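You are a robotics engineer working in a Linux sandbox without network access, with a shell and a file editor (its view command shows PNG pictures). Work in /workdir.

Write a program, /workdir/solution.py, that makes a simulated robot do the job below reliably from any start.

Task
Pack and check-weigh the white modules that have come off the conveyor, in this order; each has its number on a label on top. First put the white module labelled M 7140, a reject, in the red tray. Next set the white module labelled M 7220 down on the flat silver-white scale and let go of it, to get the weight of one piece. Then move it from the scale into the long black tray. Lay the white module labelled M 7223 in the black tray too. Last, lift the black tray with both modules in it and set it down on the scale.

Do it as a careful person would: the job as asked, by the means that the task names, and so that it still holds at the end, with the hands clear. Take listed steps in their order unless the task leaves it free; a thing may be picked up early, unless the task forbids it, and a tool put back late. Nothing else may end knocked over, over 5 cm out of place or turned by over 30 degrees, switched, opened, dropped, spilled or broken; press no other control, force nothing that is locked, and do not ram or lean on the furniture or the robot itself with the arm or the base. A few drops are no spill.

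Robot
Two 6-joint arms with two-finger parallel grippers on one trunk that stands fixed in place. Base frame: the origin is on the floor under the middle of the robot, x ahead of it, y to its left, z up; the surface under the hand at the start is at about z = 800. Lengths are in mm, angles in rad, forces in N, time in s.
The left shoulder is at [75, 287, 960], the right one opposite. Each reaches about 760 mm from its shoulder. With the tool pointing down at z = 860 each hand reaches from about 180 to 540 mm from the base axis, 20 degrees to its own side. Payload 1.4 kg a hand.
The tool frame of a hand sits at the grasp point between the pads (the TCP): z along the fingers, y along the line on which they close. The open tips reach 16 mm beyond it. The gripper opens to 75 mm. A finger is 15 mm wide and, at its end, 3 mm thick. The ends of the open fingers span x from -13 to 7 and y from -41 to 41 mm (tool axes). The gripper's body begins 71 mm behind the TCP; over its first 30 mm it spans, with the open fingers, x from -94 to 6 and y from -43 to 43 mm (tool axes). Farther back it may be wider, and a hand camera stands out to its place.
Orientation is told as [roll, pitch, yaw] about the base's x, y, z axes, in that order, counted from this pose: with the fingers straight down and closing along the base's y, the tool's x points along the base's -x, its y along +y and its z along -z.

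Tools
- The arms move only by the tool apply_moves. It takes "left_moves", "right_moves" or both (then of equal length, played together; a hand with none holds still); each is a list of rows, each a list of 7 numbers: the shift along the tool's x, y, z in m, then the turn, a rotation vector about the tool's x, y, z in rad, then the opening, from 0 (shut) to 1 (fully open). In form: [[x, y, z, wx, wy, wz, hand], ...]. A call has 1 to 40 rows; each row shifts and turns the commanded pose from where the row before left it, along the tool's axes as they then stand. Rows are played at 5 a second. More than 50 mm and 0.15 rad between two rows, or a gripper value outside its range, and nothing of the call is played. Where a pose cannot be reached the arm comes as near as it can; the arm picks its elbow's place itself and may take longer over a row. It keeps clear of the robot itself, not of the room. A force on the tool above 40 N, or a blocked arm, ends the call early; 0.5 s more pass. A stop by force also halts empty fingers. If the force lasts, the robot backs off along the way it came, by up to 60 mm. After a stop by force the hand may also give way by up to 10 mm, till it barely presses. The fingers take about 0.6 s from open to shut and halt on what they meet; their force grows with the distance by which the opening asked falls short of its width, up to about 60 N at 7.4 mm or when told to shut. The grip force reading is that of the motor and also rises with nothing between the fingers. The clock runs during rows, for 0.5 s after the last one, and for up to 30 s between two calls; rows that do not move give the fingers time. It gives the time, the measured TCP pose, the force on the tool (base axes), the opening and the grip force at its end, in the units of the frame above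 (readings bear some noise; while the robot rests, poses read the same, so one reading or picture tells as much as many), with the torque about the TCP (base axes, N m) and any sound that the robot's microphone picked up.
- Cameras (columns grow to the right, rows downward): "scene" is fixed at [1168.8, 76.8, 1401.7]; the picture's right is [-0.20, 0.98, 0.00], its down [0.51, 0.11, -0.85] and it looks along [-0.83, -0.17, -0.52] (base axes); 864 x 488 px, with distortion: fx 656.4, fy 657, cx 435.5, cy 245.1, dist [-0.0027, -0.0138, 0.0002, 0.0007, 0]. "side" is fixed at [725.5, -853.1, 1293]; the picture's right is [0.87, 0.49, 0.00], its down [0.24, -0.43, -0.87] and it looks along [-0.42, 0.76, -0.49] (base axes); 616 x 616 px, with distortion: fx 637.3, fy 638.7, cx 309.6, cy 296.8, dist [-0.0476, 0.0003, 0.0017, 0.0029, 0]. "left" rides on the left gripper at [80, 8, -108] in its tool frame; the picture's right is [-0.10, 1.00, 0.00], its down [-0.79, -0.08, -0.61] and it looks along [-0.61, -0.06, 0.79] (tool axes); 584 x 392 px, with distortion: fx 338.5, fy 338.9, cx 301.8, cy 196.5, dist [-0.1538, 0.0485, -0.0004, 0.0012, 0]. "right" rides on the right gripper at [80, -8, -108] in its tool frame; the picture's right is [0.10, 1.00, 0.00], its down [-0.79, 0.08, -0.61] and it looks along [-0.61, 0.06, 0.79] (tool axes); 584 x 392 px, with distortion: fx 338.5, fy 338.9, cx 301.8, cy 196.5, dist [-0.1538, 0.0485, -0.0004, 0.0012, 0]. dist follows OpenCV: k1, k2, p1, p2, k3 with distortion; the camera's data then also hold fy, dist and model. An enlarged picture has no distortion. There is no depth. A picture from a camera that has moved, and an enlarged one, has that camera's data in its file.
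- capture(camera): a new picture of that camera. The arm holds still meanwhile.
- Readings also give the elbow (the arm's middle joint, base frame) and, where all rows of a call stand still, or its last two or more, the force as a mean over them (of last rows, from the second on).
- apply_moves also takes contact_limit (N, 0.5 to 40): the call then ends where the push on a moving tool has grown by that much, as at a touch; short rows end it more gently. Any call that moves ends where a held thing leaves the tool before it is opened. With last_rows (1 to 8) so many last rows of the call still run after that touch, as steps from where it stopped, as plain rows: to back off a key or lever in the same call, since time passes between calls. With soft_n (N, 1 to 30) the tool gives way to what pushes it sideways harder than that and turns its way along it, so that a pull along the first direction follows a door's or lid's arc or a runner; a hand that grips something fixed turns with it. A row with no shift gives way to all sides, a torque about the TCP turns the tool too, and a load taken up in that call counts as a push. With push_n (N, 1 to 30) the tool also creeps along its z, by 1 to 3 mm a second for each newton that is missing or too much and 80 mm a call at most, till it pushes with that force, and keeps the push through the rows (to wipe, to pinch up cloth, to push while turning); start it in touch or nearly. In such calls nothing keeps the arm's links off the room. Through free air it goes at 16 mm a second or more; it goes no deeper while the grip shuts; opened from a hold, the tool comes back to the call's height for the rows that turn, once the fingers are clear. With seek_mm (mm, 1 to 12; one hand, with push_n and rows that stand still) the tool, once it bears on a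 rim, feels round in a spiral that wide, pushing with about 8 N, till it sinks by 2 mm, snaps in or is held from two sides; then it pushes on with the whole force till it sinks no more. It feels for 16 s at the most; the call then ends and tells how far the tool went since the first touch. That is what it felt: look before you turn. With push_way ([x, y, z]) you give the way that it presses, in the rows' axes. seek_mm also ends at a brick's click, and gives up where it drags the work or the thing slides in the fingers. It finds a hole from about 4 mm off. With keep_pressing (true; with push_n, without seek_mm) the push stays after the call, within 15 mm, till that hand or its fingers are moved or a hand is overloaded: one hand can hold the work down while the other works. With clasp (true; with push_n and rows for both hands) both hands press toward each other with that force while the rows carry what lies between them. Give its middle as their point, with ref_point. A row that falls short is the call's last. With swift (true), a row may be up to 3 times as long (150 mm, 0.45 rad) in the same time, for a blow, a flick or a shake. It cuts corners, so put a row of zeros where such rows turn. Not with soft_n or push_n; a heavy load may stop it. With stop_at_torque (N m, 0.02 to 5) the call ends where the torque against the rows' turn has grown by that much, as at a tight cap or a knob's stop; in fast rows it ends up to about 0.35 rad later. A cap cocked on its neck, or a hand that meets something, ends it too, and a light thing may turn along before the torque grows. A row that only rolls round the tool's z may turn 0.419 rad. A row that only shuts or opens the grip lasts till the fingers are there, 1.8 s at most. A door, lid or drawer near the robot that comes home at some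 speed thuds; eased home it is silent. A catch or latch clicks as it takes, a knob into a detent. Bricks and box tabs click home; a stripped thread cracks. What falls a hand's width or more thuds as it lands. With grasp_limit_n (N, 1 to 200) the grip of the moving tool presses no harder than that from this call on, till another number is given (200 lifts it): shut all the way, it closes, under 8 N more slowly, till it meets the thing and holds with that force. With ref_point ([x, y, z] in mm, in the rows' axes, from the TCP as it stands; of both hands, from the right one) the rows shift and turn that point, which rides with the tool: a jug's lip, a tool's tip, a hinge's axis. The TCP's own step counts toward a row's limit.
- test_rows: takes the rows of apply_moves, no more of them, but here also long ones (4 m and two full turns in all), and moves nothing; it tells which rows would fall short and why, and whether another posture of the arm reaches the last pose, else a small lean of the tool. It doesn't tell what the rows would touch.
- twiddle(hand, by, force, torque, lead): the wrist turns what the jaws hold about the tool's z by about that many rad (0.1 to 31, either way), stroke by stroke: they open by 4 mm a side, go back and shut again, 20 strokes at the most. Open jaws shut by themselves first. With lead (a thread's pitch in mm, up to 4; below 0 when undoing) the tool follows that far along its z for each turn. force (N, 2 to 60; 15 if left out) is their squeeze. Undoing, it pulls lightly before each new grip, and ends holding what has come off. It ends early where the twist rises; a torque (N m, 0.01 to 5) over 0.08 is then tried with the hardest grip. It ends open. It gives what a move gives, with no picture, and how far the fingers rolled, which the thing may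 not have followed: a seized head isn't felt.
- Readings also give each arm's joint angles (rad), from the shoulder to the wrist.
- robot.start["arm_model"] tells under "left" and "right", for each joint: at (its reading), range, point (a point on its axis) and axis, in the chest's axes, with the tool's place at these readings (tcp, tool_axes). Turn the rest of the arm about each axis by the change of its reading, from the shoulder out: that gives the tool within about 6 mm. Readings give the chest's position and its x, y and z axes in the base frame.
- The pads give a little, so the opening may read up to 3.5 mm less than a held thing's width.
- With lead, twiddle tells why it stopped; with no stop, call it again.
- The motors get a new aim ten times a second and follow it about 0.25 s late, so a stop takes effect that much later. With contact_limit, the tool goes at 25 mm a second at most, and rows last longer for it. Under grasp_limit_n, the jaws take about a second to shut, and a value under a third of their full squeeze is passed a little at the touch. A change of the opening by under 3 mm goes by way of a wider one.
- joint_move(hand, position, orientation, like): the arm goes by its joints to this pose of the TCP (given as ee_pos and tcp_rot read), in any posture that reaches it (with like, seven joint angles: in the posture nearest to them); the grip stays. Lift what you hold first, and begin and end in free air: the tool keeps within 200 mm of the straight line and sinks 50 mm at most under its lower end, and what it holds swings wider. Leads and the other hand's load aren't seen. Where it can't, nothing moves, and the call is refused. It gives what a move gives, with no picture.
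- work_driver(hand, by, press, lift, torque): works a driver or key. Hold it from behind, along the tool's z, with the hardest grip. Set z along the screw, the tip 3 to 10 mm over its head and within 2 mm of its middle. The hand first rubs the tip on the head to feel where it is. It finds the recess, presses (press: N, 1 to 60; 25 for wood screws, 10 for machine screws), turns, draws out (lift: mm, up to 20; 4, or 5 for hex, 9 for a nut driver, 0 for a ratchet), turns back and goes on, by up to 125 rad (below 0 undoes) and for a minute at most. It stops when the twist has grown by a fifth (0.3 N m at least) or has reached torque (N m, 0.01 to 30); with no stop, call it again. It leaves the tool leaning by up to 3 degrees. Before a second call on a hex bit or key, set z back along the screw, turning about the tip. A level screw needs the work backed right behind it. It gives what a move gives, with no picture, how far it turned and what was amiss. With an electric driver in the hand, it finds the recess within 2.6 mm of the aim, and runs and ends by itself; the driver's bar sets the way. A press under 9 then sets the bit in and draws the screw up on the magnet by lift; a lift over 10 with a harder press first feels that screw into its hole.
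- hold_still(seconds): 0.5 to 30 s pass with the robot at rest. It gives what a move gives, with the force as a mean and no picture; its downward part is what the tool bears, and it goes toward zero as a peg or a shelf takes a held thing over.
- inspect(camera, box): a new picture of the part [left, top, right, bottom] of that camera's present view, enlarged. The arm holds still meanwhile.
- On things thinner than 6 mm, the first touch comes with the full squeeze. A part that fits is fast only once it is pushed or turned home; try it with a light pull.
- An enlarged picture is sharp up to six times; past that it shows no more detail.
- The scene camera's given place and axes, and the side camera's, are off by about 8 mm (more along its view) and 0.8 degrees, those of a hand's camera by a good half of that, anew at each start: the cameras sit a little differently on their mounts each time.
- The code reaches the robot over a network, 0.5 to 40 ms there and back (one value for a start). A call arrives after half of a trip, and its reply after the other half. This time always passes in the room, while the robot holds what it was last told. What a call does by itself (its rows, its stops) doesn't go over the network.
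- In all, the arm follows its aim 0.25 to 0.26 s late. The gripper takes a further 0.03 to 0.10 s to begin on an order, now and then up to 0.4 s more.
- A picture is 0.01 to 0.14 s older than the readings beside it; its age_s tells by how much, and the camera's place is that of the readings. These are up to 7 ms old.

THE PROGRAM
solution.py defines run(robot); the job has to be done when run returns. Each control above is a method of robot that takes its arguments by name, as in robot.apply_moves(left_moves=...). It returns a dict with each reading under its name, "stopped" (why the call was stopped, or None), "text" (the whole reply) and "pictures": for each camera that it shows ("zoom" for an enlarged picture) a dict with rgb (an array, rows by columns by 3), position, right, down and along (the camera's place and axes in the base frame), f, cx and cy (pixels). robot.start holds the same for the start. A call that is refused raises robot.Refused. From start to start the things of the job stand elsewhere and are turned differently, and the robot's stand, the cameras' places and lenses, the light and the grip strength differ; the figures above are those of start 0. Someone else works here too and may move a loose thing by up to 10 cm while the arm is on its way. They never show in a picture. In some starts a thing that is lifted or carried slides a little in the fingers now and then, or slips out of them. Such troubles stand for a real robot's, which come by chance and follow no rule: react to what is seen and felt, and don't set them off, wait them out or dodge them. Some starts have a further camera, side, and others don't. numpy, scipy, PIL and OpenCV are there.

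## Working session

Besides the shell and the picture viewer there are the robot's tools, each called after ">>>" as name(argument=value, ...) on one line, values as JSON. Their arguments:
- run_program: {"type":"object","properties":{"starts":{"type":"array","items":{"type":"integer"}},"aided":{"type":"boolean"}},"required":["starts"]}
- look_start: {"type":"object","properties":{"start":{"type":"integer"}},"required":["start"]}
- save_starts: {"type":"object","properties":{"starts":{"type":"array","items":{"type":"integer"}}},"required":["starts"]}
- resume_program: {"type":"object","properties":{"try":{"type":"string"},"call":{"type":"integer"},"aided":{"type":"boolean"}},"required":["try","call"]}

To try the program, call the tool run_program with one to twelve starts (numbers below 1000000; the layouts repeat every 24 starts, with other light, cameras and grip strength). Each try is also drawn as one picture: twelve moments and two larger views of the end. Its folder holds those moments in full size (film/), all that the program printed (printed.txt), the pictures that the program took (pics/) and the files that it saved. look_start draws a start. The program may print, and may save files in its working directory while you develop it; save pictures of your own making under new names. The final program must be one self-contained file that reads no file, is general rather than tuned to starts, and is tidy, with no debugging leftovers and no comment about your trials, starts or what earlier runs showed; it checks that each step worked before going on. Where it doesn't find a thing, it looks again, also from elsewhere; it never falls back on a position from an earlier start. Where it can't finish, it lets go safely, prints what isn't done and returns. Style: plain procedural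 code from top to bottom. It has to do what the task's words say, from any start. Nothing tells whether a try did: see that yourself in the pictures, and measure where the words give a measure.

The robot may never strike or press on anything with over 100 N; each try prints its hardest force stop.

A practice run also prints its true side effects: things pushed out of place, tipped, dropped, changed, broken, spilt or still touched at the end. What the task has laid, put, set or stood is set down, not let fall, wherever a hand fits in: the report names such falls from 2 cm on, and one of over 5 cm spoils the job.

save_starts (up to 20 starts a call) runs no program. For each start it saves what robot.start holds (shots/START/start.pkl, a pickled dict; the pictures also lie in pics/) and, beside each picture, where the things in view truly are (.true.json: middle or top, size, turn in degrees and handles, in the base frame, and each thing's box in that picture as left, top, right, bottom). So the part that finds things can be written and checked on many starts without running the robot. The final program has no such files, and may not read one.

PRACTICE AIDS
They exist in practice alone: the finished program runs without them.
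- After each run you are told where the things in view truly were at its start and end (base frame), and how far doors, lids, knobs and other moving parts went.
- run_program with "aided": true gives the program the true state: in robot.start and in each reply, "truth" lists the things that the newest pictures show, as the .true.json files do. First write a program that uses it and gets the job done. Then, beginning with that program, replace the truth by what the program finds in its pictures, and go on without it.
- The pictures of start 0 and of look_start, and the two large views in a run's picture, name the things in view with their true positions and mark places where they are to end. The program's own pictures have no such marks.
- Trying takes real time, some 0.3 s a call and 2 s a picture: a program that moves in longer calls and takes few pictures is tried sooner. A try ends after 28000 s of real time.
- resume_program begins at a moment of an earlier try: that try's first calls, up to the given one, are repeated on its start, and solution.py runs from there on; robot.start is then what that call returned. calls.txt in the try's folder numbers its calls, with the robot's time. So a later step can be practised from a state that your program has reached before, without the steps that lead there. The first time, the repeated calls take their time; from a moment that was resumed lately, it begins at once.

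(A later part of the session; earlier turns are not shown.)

```bash
cd /workdir && cat src/p6_job.py
```

```text
# ---------------------------------------------------------------- holding and letting go

def holds(job):
    return job.load is not None and job.reading[job.hand + "_grip_width"] > 1.5


def take_hold(job, name, least, most):
    """Shut the fingers on a thing of this width, and keep where it was taken and how it sits in them."""
    width = set_fingers(job, job.hand, 0)
    if not least < width < most:
        raise Setback(f"the fingers did not shut on {title(name)}")
    tool = pose(job, job.hand)
    t, R = relative(tool, job.things[name])
    if name != "black":  # the pads centre and square a module
        t, R = t * [1, 0, 1], nearest_rotation(R * [[1, 0, 1], [0, 1, 0], [1, 0, 1]])
    job.load = SimpleNamespace(name=name, origin=tool, seat=(t, R))


def let_go(job):
    """Open the hand and draw it back along its fingers."""
    hand, opening = job.hand, 1.0
    if job.load:
        p, R = combine(pose(job, hand), job.load.seat)
        p[2] = min(p[2], TABLE + 18)
        remember(job, job.load.name, (p, turn(yaw_of(R))))
        opening = 0.4 if job.load.name == "black" else 1.0
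    job.load = None
    set_fingers(job, hand, opening)
    start = pose(job, hand)
    go(job, hand, backed(start, 40), eased(job, hand, backed(start, 90)), pace=14)


def put_back(job):
    """Set the load down where it was taken."""
    origin, (p, R) = job.load.origin, pose(job, job.hand)
    if norm(p - origin[0]) > 15:
        height = max(p[2], origin[0][2] + 48)
        go(job, job.hand, (np.r_[p[:2], height], R), (np.r_[origin[0][:2], height], origin[1]), pace=15)
        arrive(job, job.hand, raised(origin, 30), pace=15)
    touch_down(job, job.hand, origin)


def recover(job):
    """After a setback: set down what is still held, where it came from or else where it is, and clear the hand."""
    hand = job.hand
    for failures in range(9):
        try:
            p, R = here = pose(job, hand)
            if failures and p[2] > TABLE + (40 if holds(job) else 70):
                go(job, hand, eased(job, hand, (p + [-20, 0, 10], R)), pace=10)  # frees a jammed arm
            play(job, hand, [np.zeros(6)] * 3)
            if holds(job) and failures < 4:
                put_back(job)
            elif holds(job) and failures < 8:
                touch_down(job, hand, (np.r_[p[:2], min(p[2], TABLE + 60)], R))
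            if job.load or job.opening[hand] == 0:
                let_go(job)
            elif p[2] < TABLE + 70:
                go(job, hand, backed(here, 80), pace=14)
            job.opening[hand] = 1.0
            return
        except (Setback, job.robot.Refused) as setback:
            print("while clearing the hand:", setback)


# ---------------------------------------------------------------- moving a module

def pick_module(job, hand, label, grasp):
    """Line the open hand up over the module, following it till it lies still, and take it."""
    take_turn(job, hand)
    job.opening[hand] = 1.0
    take = combine(job.things[label], grasp)
    crowded = crowding(job, label, take)
    travel(job, hand, backed(take, 90))
    for look in range(12):
        before = job.things[label]
        found = sight_module(job, take_view(job, hand), label)
        if found is None:
            lose(job, label)
        take = combine(note(job, hand, label, found), grasp)
        if not can_reach(job, hand, take, backed(take, 40)) or crowding(job, label, take) > crowded + 5:
            raise Setback(f"{title(label)} needs another grasp")
        off, askew = relative(take, pose(job, hand))
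        askew, slack = norm(rotvec(askew)), 1 + look / 8
        still = look > 0 and norm(job.things[label][0] - before[0]) < 5 * slack
        if still and off[2] > -55 and abs(off[0]) < 4 * slack and abs(off[1]) < 1.8 * slack and askew < 0.03 * slack:
            break
        go(job, hand, backed(take, 40 if norm(off[:2]) < 20 and askew < 0.2 else 90), pace=20)
    else:
        raise Setback(f"could not line up with {title(label)}")
    go(job, hand, take, pace=9)
    if relative(take, pose(job, hand))[0][2] < -4:
        go(job, hand, take, pace=9)
    if relative(take, pose(job, hand))[0][2] < -8:
        raise Setback(f"the fingers did not get round {title(label)}")
    take_hold(job, label, 56, 66)


def refit_seat(view, tool, seat):
    """How a module now sits in the fingers. It may have slid or swung, but that must be seen clearly."""
    t, R = combine(tool, seat)
    view = dict(view, usable=view["with_fingers"])
    image, best_credit = contrast(view, "module"), 0.1
    for swing, along, sunk in product((0, -0.1, 0.1, -0.25, 0.25), (0, -12, 12), (0, -7, 7, 14, 21)):
        S = rot(swing * tool[1][:, 1])
        start = S @ R, tool[0] + S @ (t + R @ [along, 0, -sunk] - tool[0])
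        found = fit(view, image, SHAPES["module"], *start, (*start, [6, 3, 6, 0.02, 0.1, 0.02]), (7, 4, 2, 1))
        rating = found["score"] * found["seen"] ** 0.3
        credit = rating - 0.5 * norm(rotvec(found["R"] @ R.T)) - 0.009 * norm(found["t"] - t)
        if rating > 0.3 and credit > best_credit:
            seat, best_credit = relative(tool, (found["t"], found["R"])), credit
    return seat


def view_with_load(job):
    """A view from the hand that carries. It shows how a module sits in the fingers; the load is masked."""
    if not holds(job):
        raise Setback(f"{title(job.load.name)} slipped out of the fingers")
    tool, view = pose(job, job.hand), take_view(job, job.hand)
    if job.load.name != "black":
        job.load.seat = refit_seat(view, tool, job.load.seat)
    hide(view, body(job.load.name, combine(tool, job.load.seat)), 8)
    return view


def tool_for(job, goal, planned):
    """The pose of the hand that puts its module at goal, as level as the arm can hold it there."""
    seat = job.load.seat
    level = goal[1] @ seat[1].T
    choices = [planned @ rot(share * rotvec(planned.T @ level)) for share in (1, 0.5, 0)]
    choices += [planned @ rot([0, -more, 0]) for more in (0.07, 0.14)]
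    for bend, R in product((FAIR - 0.1, BARE), choices):
        tool = goal[0] - R @ seat[0], R
        tool = raised(tool, goal[0][2] + 1 - body(job.load.name, combine(tool, seat))[:, 2].min())
        if R[2, 2] < -0.64 and can_reach(job, job.hand, tool, raised(tool, 40), bend=bend):
            return tool
    raise Setback(f"{title(job.load.name)} needs another grasp")


def lay_module(job, name, berth, grasp, level):
    """Carry the held module low over the table to a tray or the scale and set it down there."""
    hand = job.hand
    over = 48 - FLOORS[name][0]
    near, blind = False, 0
    if name == "scale" and relative(job.things[name], pose(job, hand))[0][1] < -140:
        beside = combine(job.things[name], (berth[0] + [0, -130, over], berth[1]))  # keeps the load off the button
        go(job, hand, eased(job, hand, combine(beside, grasp)), pace=16)
    for _ in range(8):
        goal = combine(job.things[name], berth)
        put = tool_for(job, goal, goal[1] @ grasp[1])
        job.level[hand] = level
        hover = raised(put, over)
        if not near:
            back = vantage(job, hand, hover, name)[0] - hover[0]
            hover = hover[0] + back * min(1, 60 / max(norm(back), 1)), hover[1]
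        arrive(job, hand, hover, within=4 if near else 7, pace=16)
        before = job.things[name]
        spread = [3, 3, 2, 0.01, 0.01, 0.03] if near else [25, 25, 3, 0.012, 0.012, 0.2]
        found = sight_place(job, view_with_load(job), name, spread, 0 if near else 120)
        blind = blind + 1 if found is None else 0
        if blind == 2:
            raise Setback(f"{title(name)} is not in sight")
        moved = 0 if blind else norm(note(job, hand, name, found, False)[0] - before[0])
        if near and not blind and moved < 8:
            goal = combine(job.things[name], berth)
            put = tool_for(job, goal, goal[1] @ grasp[1])
            arrive(job, hand, raised(put, over - 10), within=4, pace=12)
            if norm((pose(job, hand)[0] - put[0])[:2]) > 8:
                break
            if touch_down(job, hand, put) < 10:
                return let_go(job)
            go(job, hand, raised(pose(job, hand), 35), pace=12)
            near = False
        else:
            near = not near if blind else moved < 25
    raise Setback(f"could not set the module down in {title(name)}")


def is_laid(job, label, name):
    """Whether the module under the hand is seen to lie flat in a tray or on the scale."""
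    hand = job.hand
    job.packed.pop(label, None)
    view = take_view(job, hand)
    found = sight_module(job, view, label)
    if found is None:
        lose(job, label)
    module = note(job, hand, label, found, False)
    found = sight_place(job, view, name, [10, 10, 6, 0.03, 0.03, 0.1], 20)
    if found is None or found["rating"] < 0.4:
        examine(job, name, hand)
    else:
        note(job, hand, name, found, False)
    laid = lies_on(module, job.things[name], name)
    if laid and name == "black":
        job.packed[label] = relative(job.things[name], module)
    return laid


def lift_module(job, label):
    on_scale = lies_on(job.things[label], job.things["scale"], "scale")
    arrive(job, job.hand, raised(pose(job, job.hand), 32 if on_scale else 48), within=8, pace=12)
    view_with_load(job)


def move_module(job, label, name):
    job.packed.pop(label, None)
    plan, measured_by = None, None
    for _ in range(3):
        plan = plan_move(job, label, job.things[label], job.things[name], berths(job, label, name))
        if measured_by is not None and (plan is None or plan[0] == measured_by):
            break
        hand, grasp, berth = plan or (None, None, None)
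        examine(job, name, hand, plan and combine(combine(job.things[name], berth), grasp))
        measured_by, level = job.hand, job.level[job.hand]
    if plan is None:
        (hand, grasp, berth), stop = plan_halfway(job, label, name)
        pick_module(job, hand, label, grasp)
        lift_module(job, label)
        put = combine(combine(stop, berth), grasp)
        arrive(job, hand, raised(put, 55), pace=16)
        touch_down(job, hand, raised(put, 10))
        let_go(job)
        raise Setback(f"{title(label)} has to change hands")
    hand, grasp, berth = plan
    pick_module(job, hand, label, grasp)
    lift_module(job, label)
    lay_module(job, name, berth, grasp, level)
    if not is_laid(job, label, name):
        raise Setback(f"{title(label)} does not lie flat in its place")


# ---------------------------------------------------------------- moving the black tray

def pull_tray(job, hand, hook, distance):
    """Hook the shut fingers behind the near wall of the tray and draw it nearer."""
    before = job.things["black"]
    examine(job, "black", hand, combine(before, hook))
    t, R = job.things["black"]
    if job.hand != hand or norm(t - before[0]) > 40:
        raise Setback("the black tray has moved")
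    hook = combine((t, R), hook)
    job.opening[hand] = 0.02
    travel(job, hand, backed(hook, 90))
    arrive(job, hand, raised(backed(hook, 40), 8), pace=20)
    if touch_down(job, hand, hook) > 12:
        raise Setback("the fingers did not get into the black tray")
    place = np.r_[hook[0][:2] - [distance + 25, 0], pose(job, hand)[0][2] + 4]
    end = eased(job, hand, (place, tool_rot(0, -radians(10), yaw_of(hook[1] @ DOWN))))
    go(job, hand, end, pace=10)
    go(job, hand, (pose(job, hand)[0] + [8, 0, 0], end[1]), eased(job, hand, raised(end, 70)), pace=14)
    remember(job, "black", (t - [distance, 0, 0], R))
    job.opening[hand] = 1.0


def pinch_tray(job, hand, pinch):
    """Take the tray by its near rim, one finger inside and one outside."""
    take_turn(job, hand)
    job.opening[hand] = 0.55
    travel(job, hand, backed(combine(job.things["black"], pinch), 90))
    for look in range(6):
        before = job.things["black"]
        spread = [3, 12, 8, 0.04, 0.04, 0.07] if look == 0 else [2, 6, 4, 0.015, 0.015, 0.03]
        found = sight_place(job, take_view(job, hand), "black", spread, 0 if look else 110)
        if found is None or norm(found["t"] - before[0]) > 45:
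            raise Setback("the black tray has moved")
        take = combine(note(job, hand, "black", found), pinch)
        off = relative(take, pose(job, hand))[0]
        if look > 0 and norm(job.things["black"][0] - before[0]) < 8 and norm(off[:2]) < 7:
            break
        arrive(job, hand, backed(take, 45), pace=20)
    else:
        raise Setback("could not line up with the black tray")
    go(job, hand, raised(take, 14), pace=12)
    if touch_down(job, hand, take) > 12:
        raise Setback("the fingers did not get over the rim of the black tray")
    take_hold(job, "black", 1.5, 10)


def carry_tray(job, berth, pinch):
    """Lift the tray, bring it in toward the robot, then over the scale, and set it down on the pan."""
    hand, start = job.hand, pose(job, job.hand)
    lifted = start[0] + TRAY_LIFT, start[1]
    if lies_on(job.things["black"], job.things["scale"], "scale"):
        lifted = raised(start, 34)
    go(job, hand, raised(start, 34), lifted, pace=8)
    arrive(job, hand, lifted, within=8, pace=8)
    view_with_load(job)
    put = combine(combine(job.things["scale"], berth), pinch)
    shift = put[0] - lifted[0]
    corner = lifted[0] + [min(shift[0], 0.3 * shift[0]), 0.3 * shift[1], 0]
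    go(job, hand, (corner, start[1] @ rot(0.6 * rotvec(start[1].T @ put[1]))), pace=14)
    for _ in range(4):
        arrive(job, hand, raised(put, 36), within=6, pace=14)
        before = job.things["scale"]
        found = sight_place(job, view_with_load(job), "scale", [15, 15, 8, 0.04, 0.04, 0.1], 120)
        if found is None or found["rating"] < 0.35:
            break
        goal = combine(note(job, hand, "scale", found, False), berth)
        put = combine((goal[0], turn(yaw_of(goal[1]))), pinch)
        if norm((found["t"] - before[0])[:2]) < 25:
            break
    arrive(job, hand, raised(put, 30), within=6, pace=10)
    touch_down(job, hand, put)
    let_go(job)


def check_load(job):
    """See from close by that both modules are in the black tray, and put back one that is not."""
    for label in (SAMPLE, SECOND):
        plan = plan_move(job, label, job.things[label], job.things["black"], berths(job, label, "black"))
        if plan:
            take_turn(job, plan[0])
            travel(job, plan[0], backed(combine(job.things[label], plan[1]), 100))
        if not (plan and is_laid(job, label, "black")):
            move_module(job, label, "black")


def move_tray(job):
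    pull = plan_carry(job, job.things["black"], 25) is None and plan_pull(job)
    if pull:
        pull_tray(job, *pull)
        examine(job, "black", job.hand)
    plan = plan_carry(job, job.things["black"], 35, (EASY, FAIR, BARE))
    if plan is None:
        raise Setback("no hand reaches the rim of the black tray")
    hand, pinch, berth = plan
    pinch_tray(job, hand, pinch)
    job.tray_lifted = True
    carry_tray(job, berth, pinch)


def weigh_tray(job):
    """Move the tray till it is seen to stand across the pan with both modules in it."""
    for _ in range(3):
        examine(job, "scale")
        examine(job, "black", job.hand)
        if job.tray_lifted:
            (x, y, _), R = relative(job.things["scale"], job.things["black"])
            check_load(job)
            if abs(x - FLOORS["scale"][1]) < 25 and abs(y) < 40 and abs(R[0, 0]) < 0.4:
                return
        move_tray(job)
    raise Setback("the black tray does not stand on the pan")


# ---------------------------------------------------------------- the job

def survey(job):
    for hand in HANDS:
        park(job, hand)
    find(job, [REJECT, SAMPLE, SECOND, "red", "black", "scale"])
    places = np.array([job.things[label][0] for label in (REJECT, SAMPLE, SECOND)])
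    job.row = places[:, 1].min(), places[:, 1].max()
    job.front = min(body(name, job.things[name])[:, 0].min() for name in job.things) + 15


def weigh_module(job):
    move_module(job, SAMPLE, "scale")
    job.reading = job.robot.hold_still(seconds=2)


def attempt(job, step):
    for _ in range(7):
        try:
            step(job)
            return True
        except (Setback, job.robot.Refused, ValueError, cv2.error) as setback:
            print("setback:", setback)
            recover(job)
    return False


def run(robot):
    start = robot.start
    job = SimpleNamespace(
        robot=robot, reading=start, hand="left", load=None, tray_lifted=False,
        things={}, packed={}, searches={}, row=None, front=None,
        arms={hand: arm_model(start, hand) for hand in HANDS},
        mounts={hand: camera_mount(start, hand) for hand in HANDS},
        level={hand: np.eye(3) for hand in HANDS}, opening={hand: 1.0 for hand in HANDS})
    steps = [("find the modules, the trays and the scale", survey),
             (f"put M {REJECT} in the red tray", lambda job: move_module(job, REJECT, "red")),
             (f"weigh M {SAMPLE}", weigh_module),
             (f"lay M {SAMPLE} in the black tray", lambda job: move_module(job, SAMPLE, "black")),
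             (f"lay M {SECOND} in the black tray", lambda job: move_module(job, SECOND, "black")),
             ("set the black tray on the scale", weigh_tray)]
    while steps and attempt(job, steps[0][1]):
        print("done:", steps.pop(0)[0])
    attempt(job, lambda job: park(job, job.hand))
    for words, _ in steps:
        print("NOT done:", words)
```

```bash
cd /workdir && cat mk.sh && wc -l src/*.py && cat src/p6_job.py
```

```text
cd /workdir; if [ "$1" = final ]; then cat src/p*.py > solution.py; else cat src/p*.py dev/debug.py > solution.py; fi; python3 -c "import solution"
   84 src/p0_head.py
   80 src/p1_shapes.py
  367 src/p2_vision.py
  148 src/p3_arm.py
  260 src/p4_look.py
  116 src/p5_plan.py
  391 src/p6_job.py
 1446 total
# ---------------------------------------------------------------- holding and letting go

def holds(job):
    return job.load is not None and job.reading[job.hand + "_grip_width"] > 1.5


def take_hold(job, name, least, most):
    """Shut the fingers on a thing of this width, and keep where it was taken and how it sits in them."""
    width = set_fingers(job, job.hand, 0)
    if not least < width < most:
        raise Setback(f"the fingers did not shut on {title(name)}")
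    tool = pose(job, job.hand)
    t, R = relative(tool, job.things[name])
    if name != "black":  # the pads centre and square a module
        t, R = t * [1, 0, 1], nearest_rotation(R * [[1, 0, 1], [0, 1, 0], [1, 0, 1]])
    job.load = SimpleNamespace(name=name, origin=tool, seat=(t, R))


def let_go(job):
    """Open the hand and draw it back along its fingers."""
    hand, opening = job.hand, 1.0
    if job.load:
        p, R = combine(pose(job, hand), job.load.seat)
        p[2] = min(p[2], TABLE + 18)
        remember(job, job.load.name, (p, turn(yaw_of(R))))
        opening = 0.4 if job.load.name == "black" else 1.0
    job.load = None
    set_fingers(job, hand, opening)
    start = pose(job, hand)
    go(job, hand, backed(start, 40), eased(job, hand, backed(start, 90)), pace=14)


def put_back(job):
    """Set the load down where it was taken."""
    origin, (p, R) = job.load.origin, pose(job, job.hand)
    if norm(p - origin[0]) > 15:
        height = max(p[2], origin[0][2] + 48)
        go(job, job.hand, (np.r_[p[:2], height], R), (np.r_[origin[0][:2], height], origin[1]), pace=15)
        arrive(job, job.hand, raised(origin, 30), pace=15)
    touch_down(job, job.hand, origin)


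def recover(job):
    """After a setback: set down what is still held, where it came from or else where it is, and clear the hand."""
    hand = job.hand
    for failures in range(9):
        try:
            p, R = here = pose(job, hand)
            if failures and p[2] > TABLE + (40 if holds(job) else 70):
                go(job, hand, eased(job, hand, (p + [-20, 0, 10], R)), pace=10)  # frees a jammed arm
            play(job, hand, [np.zeros(6)] * 3)
            if holds(job) and failures < 4:
                put_back(job)
            elif holds(job) and failures < 8:
                touch_down(job, hand, (np.r_[p[:2], min(p[2], TABLE + 60)], R))
            if job.load or job.opening[hand] == 0:
                let_go(job)
            elif p[2] < TABLE + 70:
                go(job, hand, backed(here, 80), pace=14)
            job.opening[hand] = 1.0
            return
        except (Setback, job.robot.Refused) as setback:
            print("while clearing the hand:", setback)


# ---------------------------------------------------------------- moving a module

def pick_module(job, hand, label, grasp):
    """Line the open hand up over the module, following it till it lies still, and take it."""
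    take_turn(job, hand)
    job.opening[hand] = 1.0
    take = combine(job.things[label], grasp)
    crowded = crowding(job, label, take)
    travel(job, hand, backed(take, 90))
    for look in range(12):
        before = job.things[label]
        found = sight_module(job, take_view(job, hand), label)
        if found is None:
            lose(job, label)
        take = combine(note(job, hand, label, found), grasp)
        if not can_reach(job, hand, take, backed(take, 40)) or crowding(job, label, take) > crowded + 5:
            raise Setback(f"{title(label)} needs another grasp")
        off, askew = relative(take, pose(job, hand))
        askew, slack = norm(rotvec(askew)), 1 + look / 8
        still = look > 0 and norm(job.things[label][0] - before[0]) < 5 * slack
        if still and off[2] > -55 and abs(off[0]) < 4 * slack and abs(off[1]) < 1.8 * slack and askew < 0.03 * slack:
            break
        go(job, hand, backed(take, 40 if norm(off[:2]) < 20 and askew < 0.2 else 90), pace=20)
    else:
        raise Setback(f"could not line up with {title(label)}")
    go(job, hand, take, pace=9)
    if relative(take, pose(job, hand))[0][2] < -4:
        go(job, hand, take, pace=9)
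    if relative(take, pose(job, hand))[0][2] < -8:
        raise Setback(f"the fingers did not get round {title(label)}")
    take_hold(job, label, 56, 66)


def refit_seat(view, tool, seat):
    """How a module now sits in the fingers. It may have slid or swung, but that must be seen clearly."""
    t, R = combine(tool, seat)
    view = dict(view, usable=view["with_fingers"])
    image, best_credit = contrast(view, "module"), 0.1
    for swing, along, sunk in product((0, -0.1, 0.1, -0.25, 0.25), (0, -12, 12), (0, -7, 7, 14, 21)):
        S = rot(swing * tool[1][:, 1])
        start = S @ R, tool[0] + S @ (t + R @ [along, 0, -sunk] - tool[0])
        found = fit(view, image, SHAPES["module"], *start, (*start, [6, 3, 6, 0.02, 0.1, 0.02]), (7, 4, 2, 1))
        rating = found["score"] * found["seen"] ** 0.3
        credit = rating - 0.5 * norm(rotvec(found["R"] @ R.T)) - 0.009 * norm(found["t"] - t)
        if rating > 0.3 and credit > best_credit:
            seat, best_credit = relative(tool, (found["t"], found["R"])), credit
    return seat


def view_with_load(job):
    """A view from the hand that carries. It shows how a module sits in the fingers; the load is masked."""
    if not holds(job):
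        raise Setback(f"{title(job.load.name)} slipped out of the fingers")
    tool, view = pose(job, job.hand), take_view(job, job.hand)
    if job.load.name != "black":
        job.load.seat = refit_seat(view, tool, job.load.seat)
    hide(view, body(job.load.name, combine(tool, job.load.seat)), 8)
    return view


def tool_for(job, goal, planned):
    """The pose of the hand that puts its module at goal, as level as the arm can hold it there."""
    seat = job.load.seat
    level = goal[1] @ seat[1].T
    choices = [planned @ rot(share * rotvec(planned.T @ level)) for share in (1, 0.5, 0)]
    choices += [planned @ rot([0, -more, 0]) for more in (0.07, 0.14)]
    for bend, R in product((FAIR - 0.1, BARE), choices):
        tool = goal[0] - R @ seat[0], R
        tool = raised(tool, goal[0][2] + 1 - body(job.load.name, combine(tool, seat))[:, 2].min())
        if R[2, 2] < -0.64 and can_reach(job, job.hand, tool, raised(tool, 40), bend=bend):
            return tool
    raise Setback(f"{title(job.load.name)} needs another grasp")


def lay_module(job, name, berth, grasp, level):
    """Carry the held module low over the table to a tray or the scale and set it down there."""
    hand = job.hand
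    over = 48 - FLOORS[name][0]
    near, blind = False, 0
    if name == "scale" and relative(job.things[name], pose(job, hand))[0][1] < -140:
        beside = combine(job.things[name], (berth[0] + [0, -130, over], berth[1]))  # keeps the load off the button
        go(job, hand, eased(job, hand, combine(beside, grasp)), pace=16)
    for _ in range(8):
        goal = combine(job.things[name], berth)
        put = tool_for(job, goal, goal[1] @ grasp[1])
        job.level[hand] = level
        hover = raised(put, over)
        if not near:
            back = vantage(job, hand, hover, name)[0] - hover[0]
            hover = hover[0] + back * min(1, 60 / max(norm(back), 1)), hover[1]
        arrive(job, hand, hover, within=4 if near else 7, pace=16)
        before = job.things[name]
        spread = [3, 3, 2, 0.01, 0.01, 0.03] if near else [25, 25, 3, 0.012, 0.012, 0.2]
        found = sight_place(job, view_with_load(job), name, spread, 0 if near else 120)
        blind = blind + 1 if found is None else 0
        if blind == 2:
            raise Setback(f"{title(name)} is not in sight")
        moved = 0 if blind else norm(note(job, hand, name, found, False)[0] - before[0])
        if near and not blind and moved < 8:
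            goal = combine(job.things[name], berth)
            put = tool_for(job, goal, goal[1] @ grasp[1])
            arrive(job, hand, raised(put, over - 10), within=4, pace=12)
            if norm((pose(job, hand)[0] - put[0])[:2]) > 8:
                break
            if touch_down(job, hand, put) < 10:
                return let_go(job)
            go(job, hand, raised(pose(job, hand), 35), pace=12)
            near = False
        else:
            near = not near if blind else moved < 25
    raise Setback(f"could not set the module down in {title(name)}")


def is_laid(job, label, name):
    """Whether the module under the hand is seen to lie flat in a tray or on the scale."""
    hand = job.hand
    job.packed.pop(label, None)
    view = take_view(job, hand)
    found = sight_module(job, view, label)
    if found is None:
        lose(job, label)
    module = note(job, hand, label, found, False)
    found = sight_place(job, view, name, [10, 10, 6, 0.03, 0.03, 0.1], 20)
    if found is None or found["rating"] < 0.4:
        examine(job, name, hand)
    else:
        note(job, hand, name, found, False)
    laid = lies_on(module, job.things[name], name)
    if laid and name == "black":
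        job.packed[label] = relative(job.things[name], module)
    return laid


def lift_module(job, label):
    on_scale = lies_on(job.things[label], job.things["scale"], "scale")
    arrive(job, job.hand, raised(pose(job, job.hand), 32 if on_scale else 48), within=8, pace=12)
    view_with_load(job)


def move_module(job, label, name):
    job.packed.pop(label, None)
    plan, measured_by = None, None
    for _ in range(3):
        plan = plan_move(job, label, job.things[label], job.things[name], berths(job, label, name))
        if measured_by is not None and (plan is None or plan[0] == measured_by):
            break
        hand, grasp, berth = plan or (None, None, None)
        examine(job, name, hand, plan and combine(combine(job.things[name], berth), grasp))
        measured_by, level = job.hand, job.level[job.hand]
    if plan is None:
        (hand, grasp, berth), stop = plan_halfway(job, label, name)
        pick_module(job, hand, label, grasp)
        lift_module(job, label)
        put = combine(combine(stop, berth), grasp)
        arrive(job, hand, raised(put, 55), pace=16)
        touch_down(job, hand, raised(put, 10))
        let_go(job)
        raise Setback(f"{title(label)} has to change hands")
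    hand, grasp, berth = plan
    pick_module(job, hand, label, grasp)
    lift_module(job, label)
    lay_module(job, name, berth, grasp, level)
    if not is_laid(job, label, name):
        raise Setback(f"{title(label)} does not lie flat in its place")


# ---------------------------------------------------------------- moving the black tray

def pull_tray(job, hand, hook, distance):
    """Hook the shut fingers behind the near wall of the tray and draw it nearer."""
    before = job.things["black"]
    examine(job, "black", hand, combine(before, hook))
    t, R = job.things["black"]
    if job.hand != hand or norm(t - before[0]) > 40:
        raise Setback("the black tray has moved")
    hook = combine((t, R), hook)
    job.opening[hand] = 0.02
    travel(job, hand, backed(hook, 90))
    arrive(job, hand, raised(backed(hook, 40), 8), pace=20)
    if touch_down(job, hand, hook) > 12:
        raise Setback("the fingers did not get into the black tray")
    place = np.r_[hook[0][:2] - [distance + 25, 0], pose(job, hand)[0][2] + 4]
    end = eased(job, hand, (place, tool_rot(0, -radians(10), yaw_of(hook[1] @ DOWN))))
    go(job, hand, end, pace=10)
    go(job, hand, (pose(job, hand)[0] + [8, 0, 0], end[1]), eased(job, hand, raised(end, 70)), pace=14)
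    remember(job, "black", (t - [distance, 0, 0], R))
    job.opening[hand] = 1.0


def pinch_tray(job, hand, pinch):
    """Take the tray by its near rim, one finger inside and one outside."""
    take_turn(job, hand)
    job.opening[hand] = 0.55
    travel(job, hand, backed(combine(job.things["black"], pinch), 90))
    for look in range(6):
        before = job.things["black"]
        spread = [3, 12, 8, 0.04, 0.04, 0.07] if look == 0 else [2, 6, 4, 0.015, 0.015, 0.03]
        found = sight_place(job, take_view(job, hand), "black", spread, 0 if look else 110)
        if found is None or norm(found["t"] - before[0]) > 45:
            raise Setback("the black tray has moved")
        take = combine(note(job, hand, "black", found), pinch)
        off = relative(take, pose(job, hand))[0]
        if look > 0 and norm(job.things["black"][0] - before[0]) < 8 and norm(off[:2]) < 7:
            break
        arrive(job, hand, backed(take, 45), pace=20)
    else:
        raise Setback("could not line up with the black tray")
    go(job, hand, raised(take, 14), pace=12)
    if touch_down(job, hand, take) > 12:
        raise Setback("the fingers did not get over the rim of the black tray")
    take_hold(job, "black", 1.5, 10)


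def carry_tray(job, berth, pinch):
    """Lift the tray, bring it in toward the robot, then over the scale, and set it down on the pan."""
    hand, start = job.hand, pose(job, job.hand)
    lifted = start[0] + TRAY_LIFT, start[1]
    if lies_on(job.things["black"], job.things["scale"], "scale"):
        lifted = raised(start, 34)
    go(job, hand, raised(start, 34), lifted, pace=8)
    arrive(job, hand, lifted, within=8, pace=8)
    view_with_load(job)
    put = combine(combine(job.things["scale"], berth), pinch)
    shift = put[0] - lifted[0]
    corner = lifted[0] + [min(shift[0], 0.3 * shift[0]), 0.3 * shift[1], 0]
    go(job, hand, (corner, start[1] @ rot(0.6 * rotvec(start[1].T @ put[1]))), pace=14)
    for _ in range(4):
        arrive(job, hand, raised(put, 36), within=6, pace=14)
        before = job.things["scale"]
        found = sight_place(job, view_with_load(job), "scale", [15, 15, 8, 0.04, 0.04, 0.1], 120)
        if found is None or found["rating"] < 0.35:
            break
        goal = combine(note(job, hand, "scale", found, False), berth)
        put = combine((goal[0], turn(yaw_of(goal[1]))), pinch)
        if norm((found["t"] - before[0])[:2]) < 25:
            break
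    arrive(job, hand, raised(put, 30), within=6, pace=10)
    touch_down(job, hand, put)
    let_go(job)


def check_load(job):
    """See from close by that both modules are in the black tray, and put back one that is not."""
    for label in (SAMPLE, SECOND):
        plan = plan_move(job, label, job.things[label], job.things["black"], berths(job, label, "black"))
        if plan:
            take_turn(job, plan[0])
            travel(job, plan[0], backed(combine(job.things[label], plan[1]), 100))
        if not (plan and is_laid(job, label, "black")):
            move_module(job, label, "black")


def move_tray(job):
    pull = plan_carry(job, job.things["black"], 25) is None and plan_pull(job)
    if pull:
        pull_tray(job, *pull)
        examine(job, "black", job.hand)
    plan = plan_carry(job, job.things["black"], 35, (EASY, FAIR, BARE))
    if plan is None:
        raise Setback("no hand reaches the rim of the black tray")
    hand, pinch, berth = plan
    pinch_tray(job, hand, pinch)
    job.tray_lifted = True
    carry_tray(job, berth, pinch)


def weigh_tray(job):
    """Move the tray till it is seen to stand across the pan with both modules in it."""
    for _ in range(3):
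        examine(job, "scale")
        examine(job, "black", job.hand)
        if job.tray_lifted:
            (x, y, _), R = relative(job.things["scale"], job.things["black"])
            check_load(job)
            if abs(x - FLOORS["scale"][1]) < 25 and abs(y) < 40 and abs(R[0, 0]) < 0.4:
                return
        move_tray(job)
    raise Setback("the black tray does not stand on the pan")


# ---------------------------------------------------------------- the job

def survey(job):
    for hand in HANDS:
        park(job, hand)
    find(job, [REJECT, SAMPLE, SECOND, "red", "black", "scale"])
    places = np.array([job.things[label][0] for label in (REJECT, SAMPLE, SECOND)])
    job.row = places[:, 1].min(), places[:, 1].max()
    job.front = min(body(name, job.things[name])[:, 0].min() for name in job.things) + 15


def weigh_module(job):
    move_module(job, SAMPLE, "scale")
    job.reading = job.robot.hold_still(seconds=2)


def attempt(job, step):
    for _ in range(7):
        try:
            step(job)
            return True
        except (Setback, job.robot.Refused, ValueError, cv2.error) as setback:
            print("setback:", setback)
            recover(job)
    return False


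def run(robot):
    start = robot.start
    job = SimpleNamespace(
        robot=robot, reading=start, hand="left", load=None, tray_lifted=False,
        things={}, packed={}, searches={}, row=None, front=None,
        arms={hand: arm_model(start, hand) for hand in HANDS},
        mounts={hand: camera_mount(start, hand) for hand in HANDS},
        level={hand: np.eye(3) for hand in HANDS}, opening={hand: 1.0 for hand in HANDS})
    steps = [("find the modules, the trays and the scale", survey),
             (f"put M {REJECT} in the red tray", lambda job: move_module(job, REJECT, "red")),
             (f"weigh M {SAMPLE}", weigh_module),
             (f"lay M {SAMPLE} in the black tray", lambda job: move_module(job, SAMPLE, "black")),
             (f"lay M {SECOND} in the black tray", lambda job: move_module(job, SECOND, "black")),
             ("set the black tray on the scale", weigh_tray)]
    while steps and attempt(job, steps[0][1]):
        print("done:", steps.pop(0)[0])
    attempt(job, lambda job: park(job, job.hand))
    for words, _ in steps:
        print("NOT done:", words)
```

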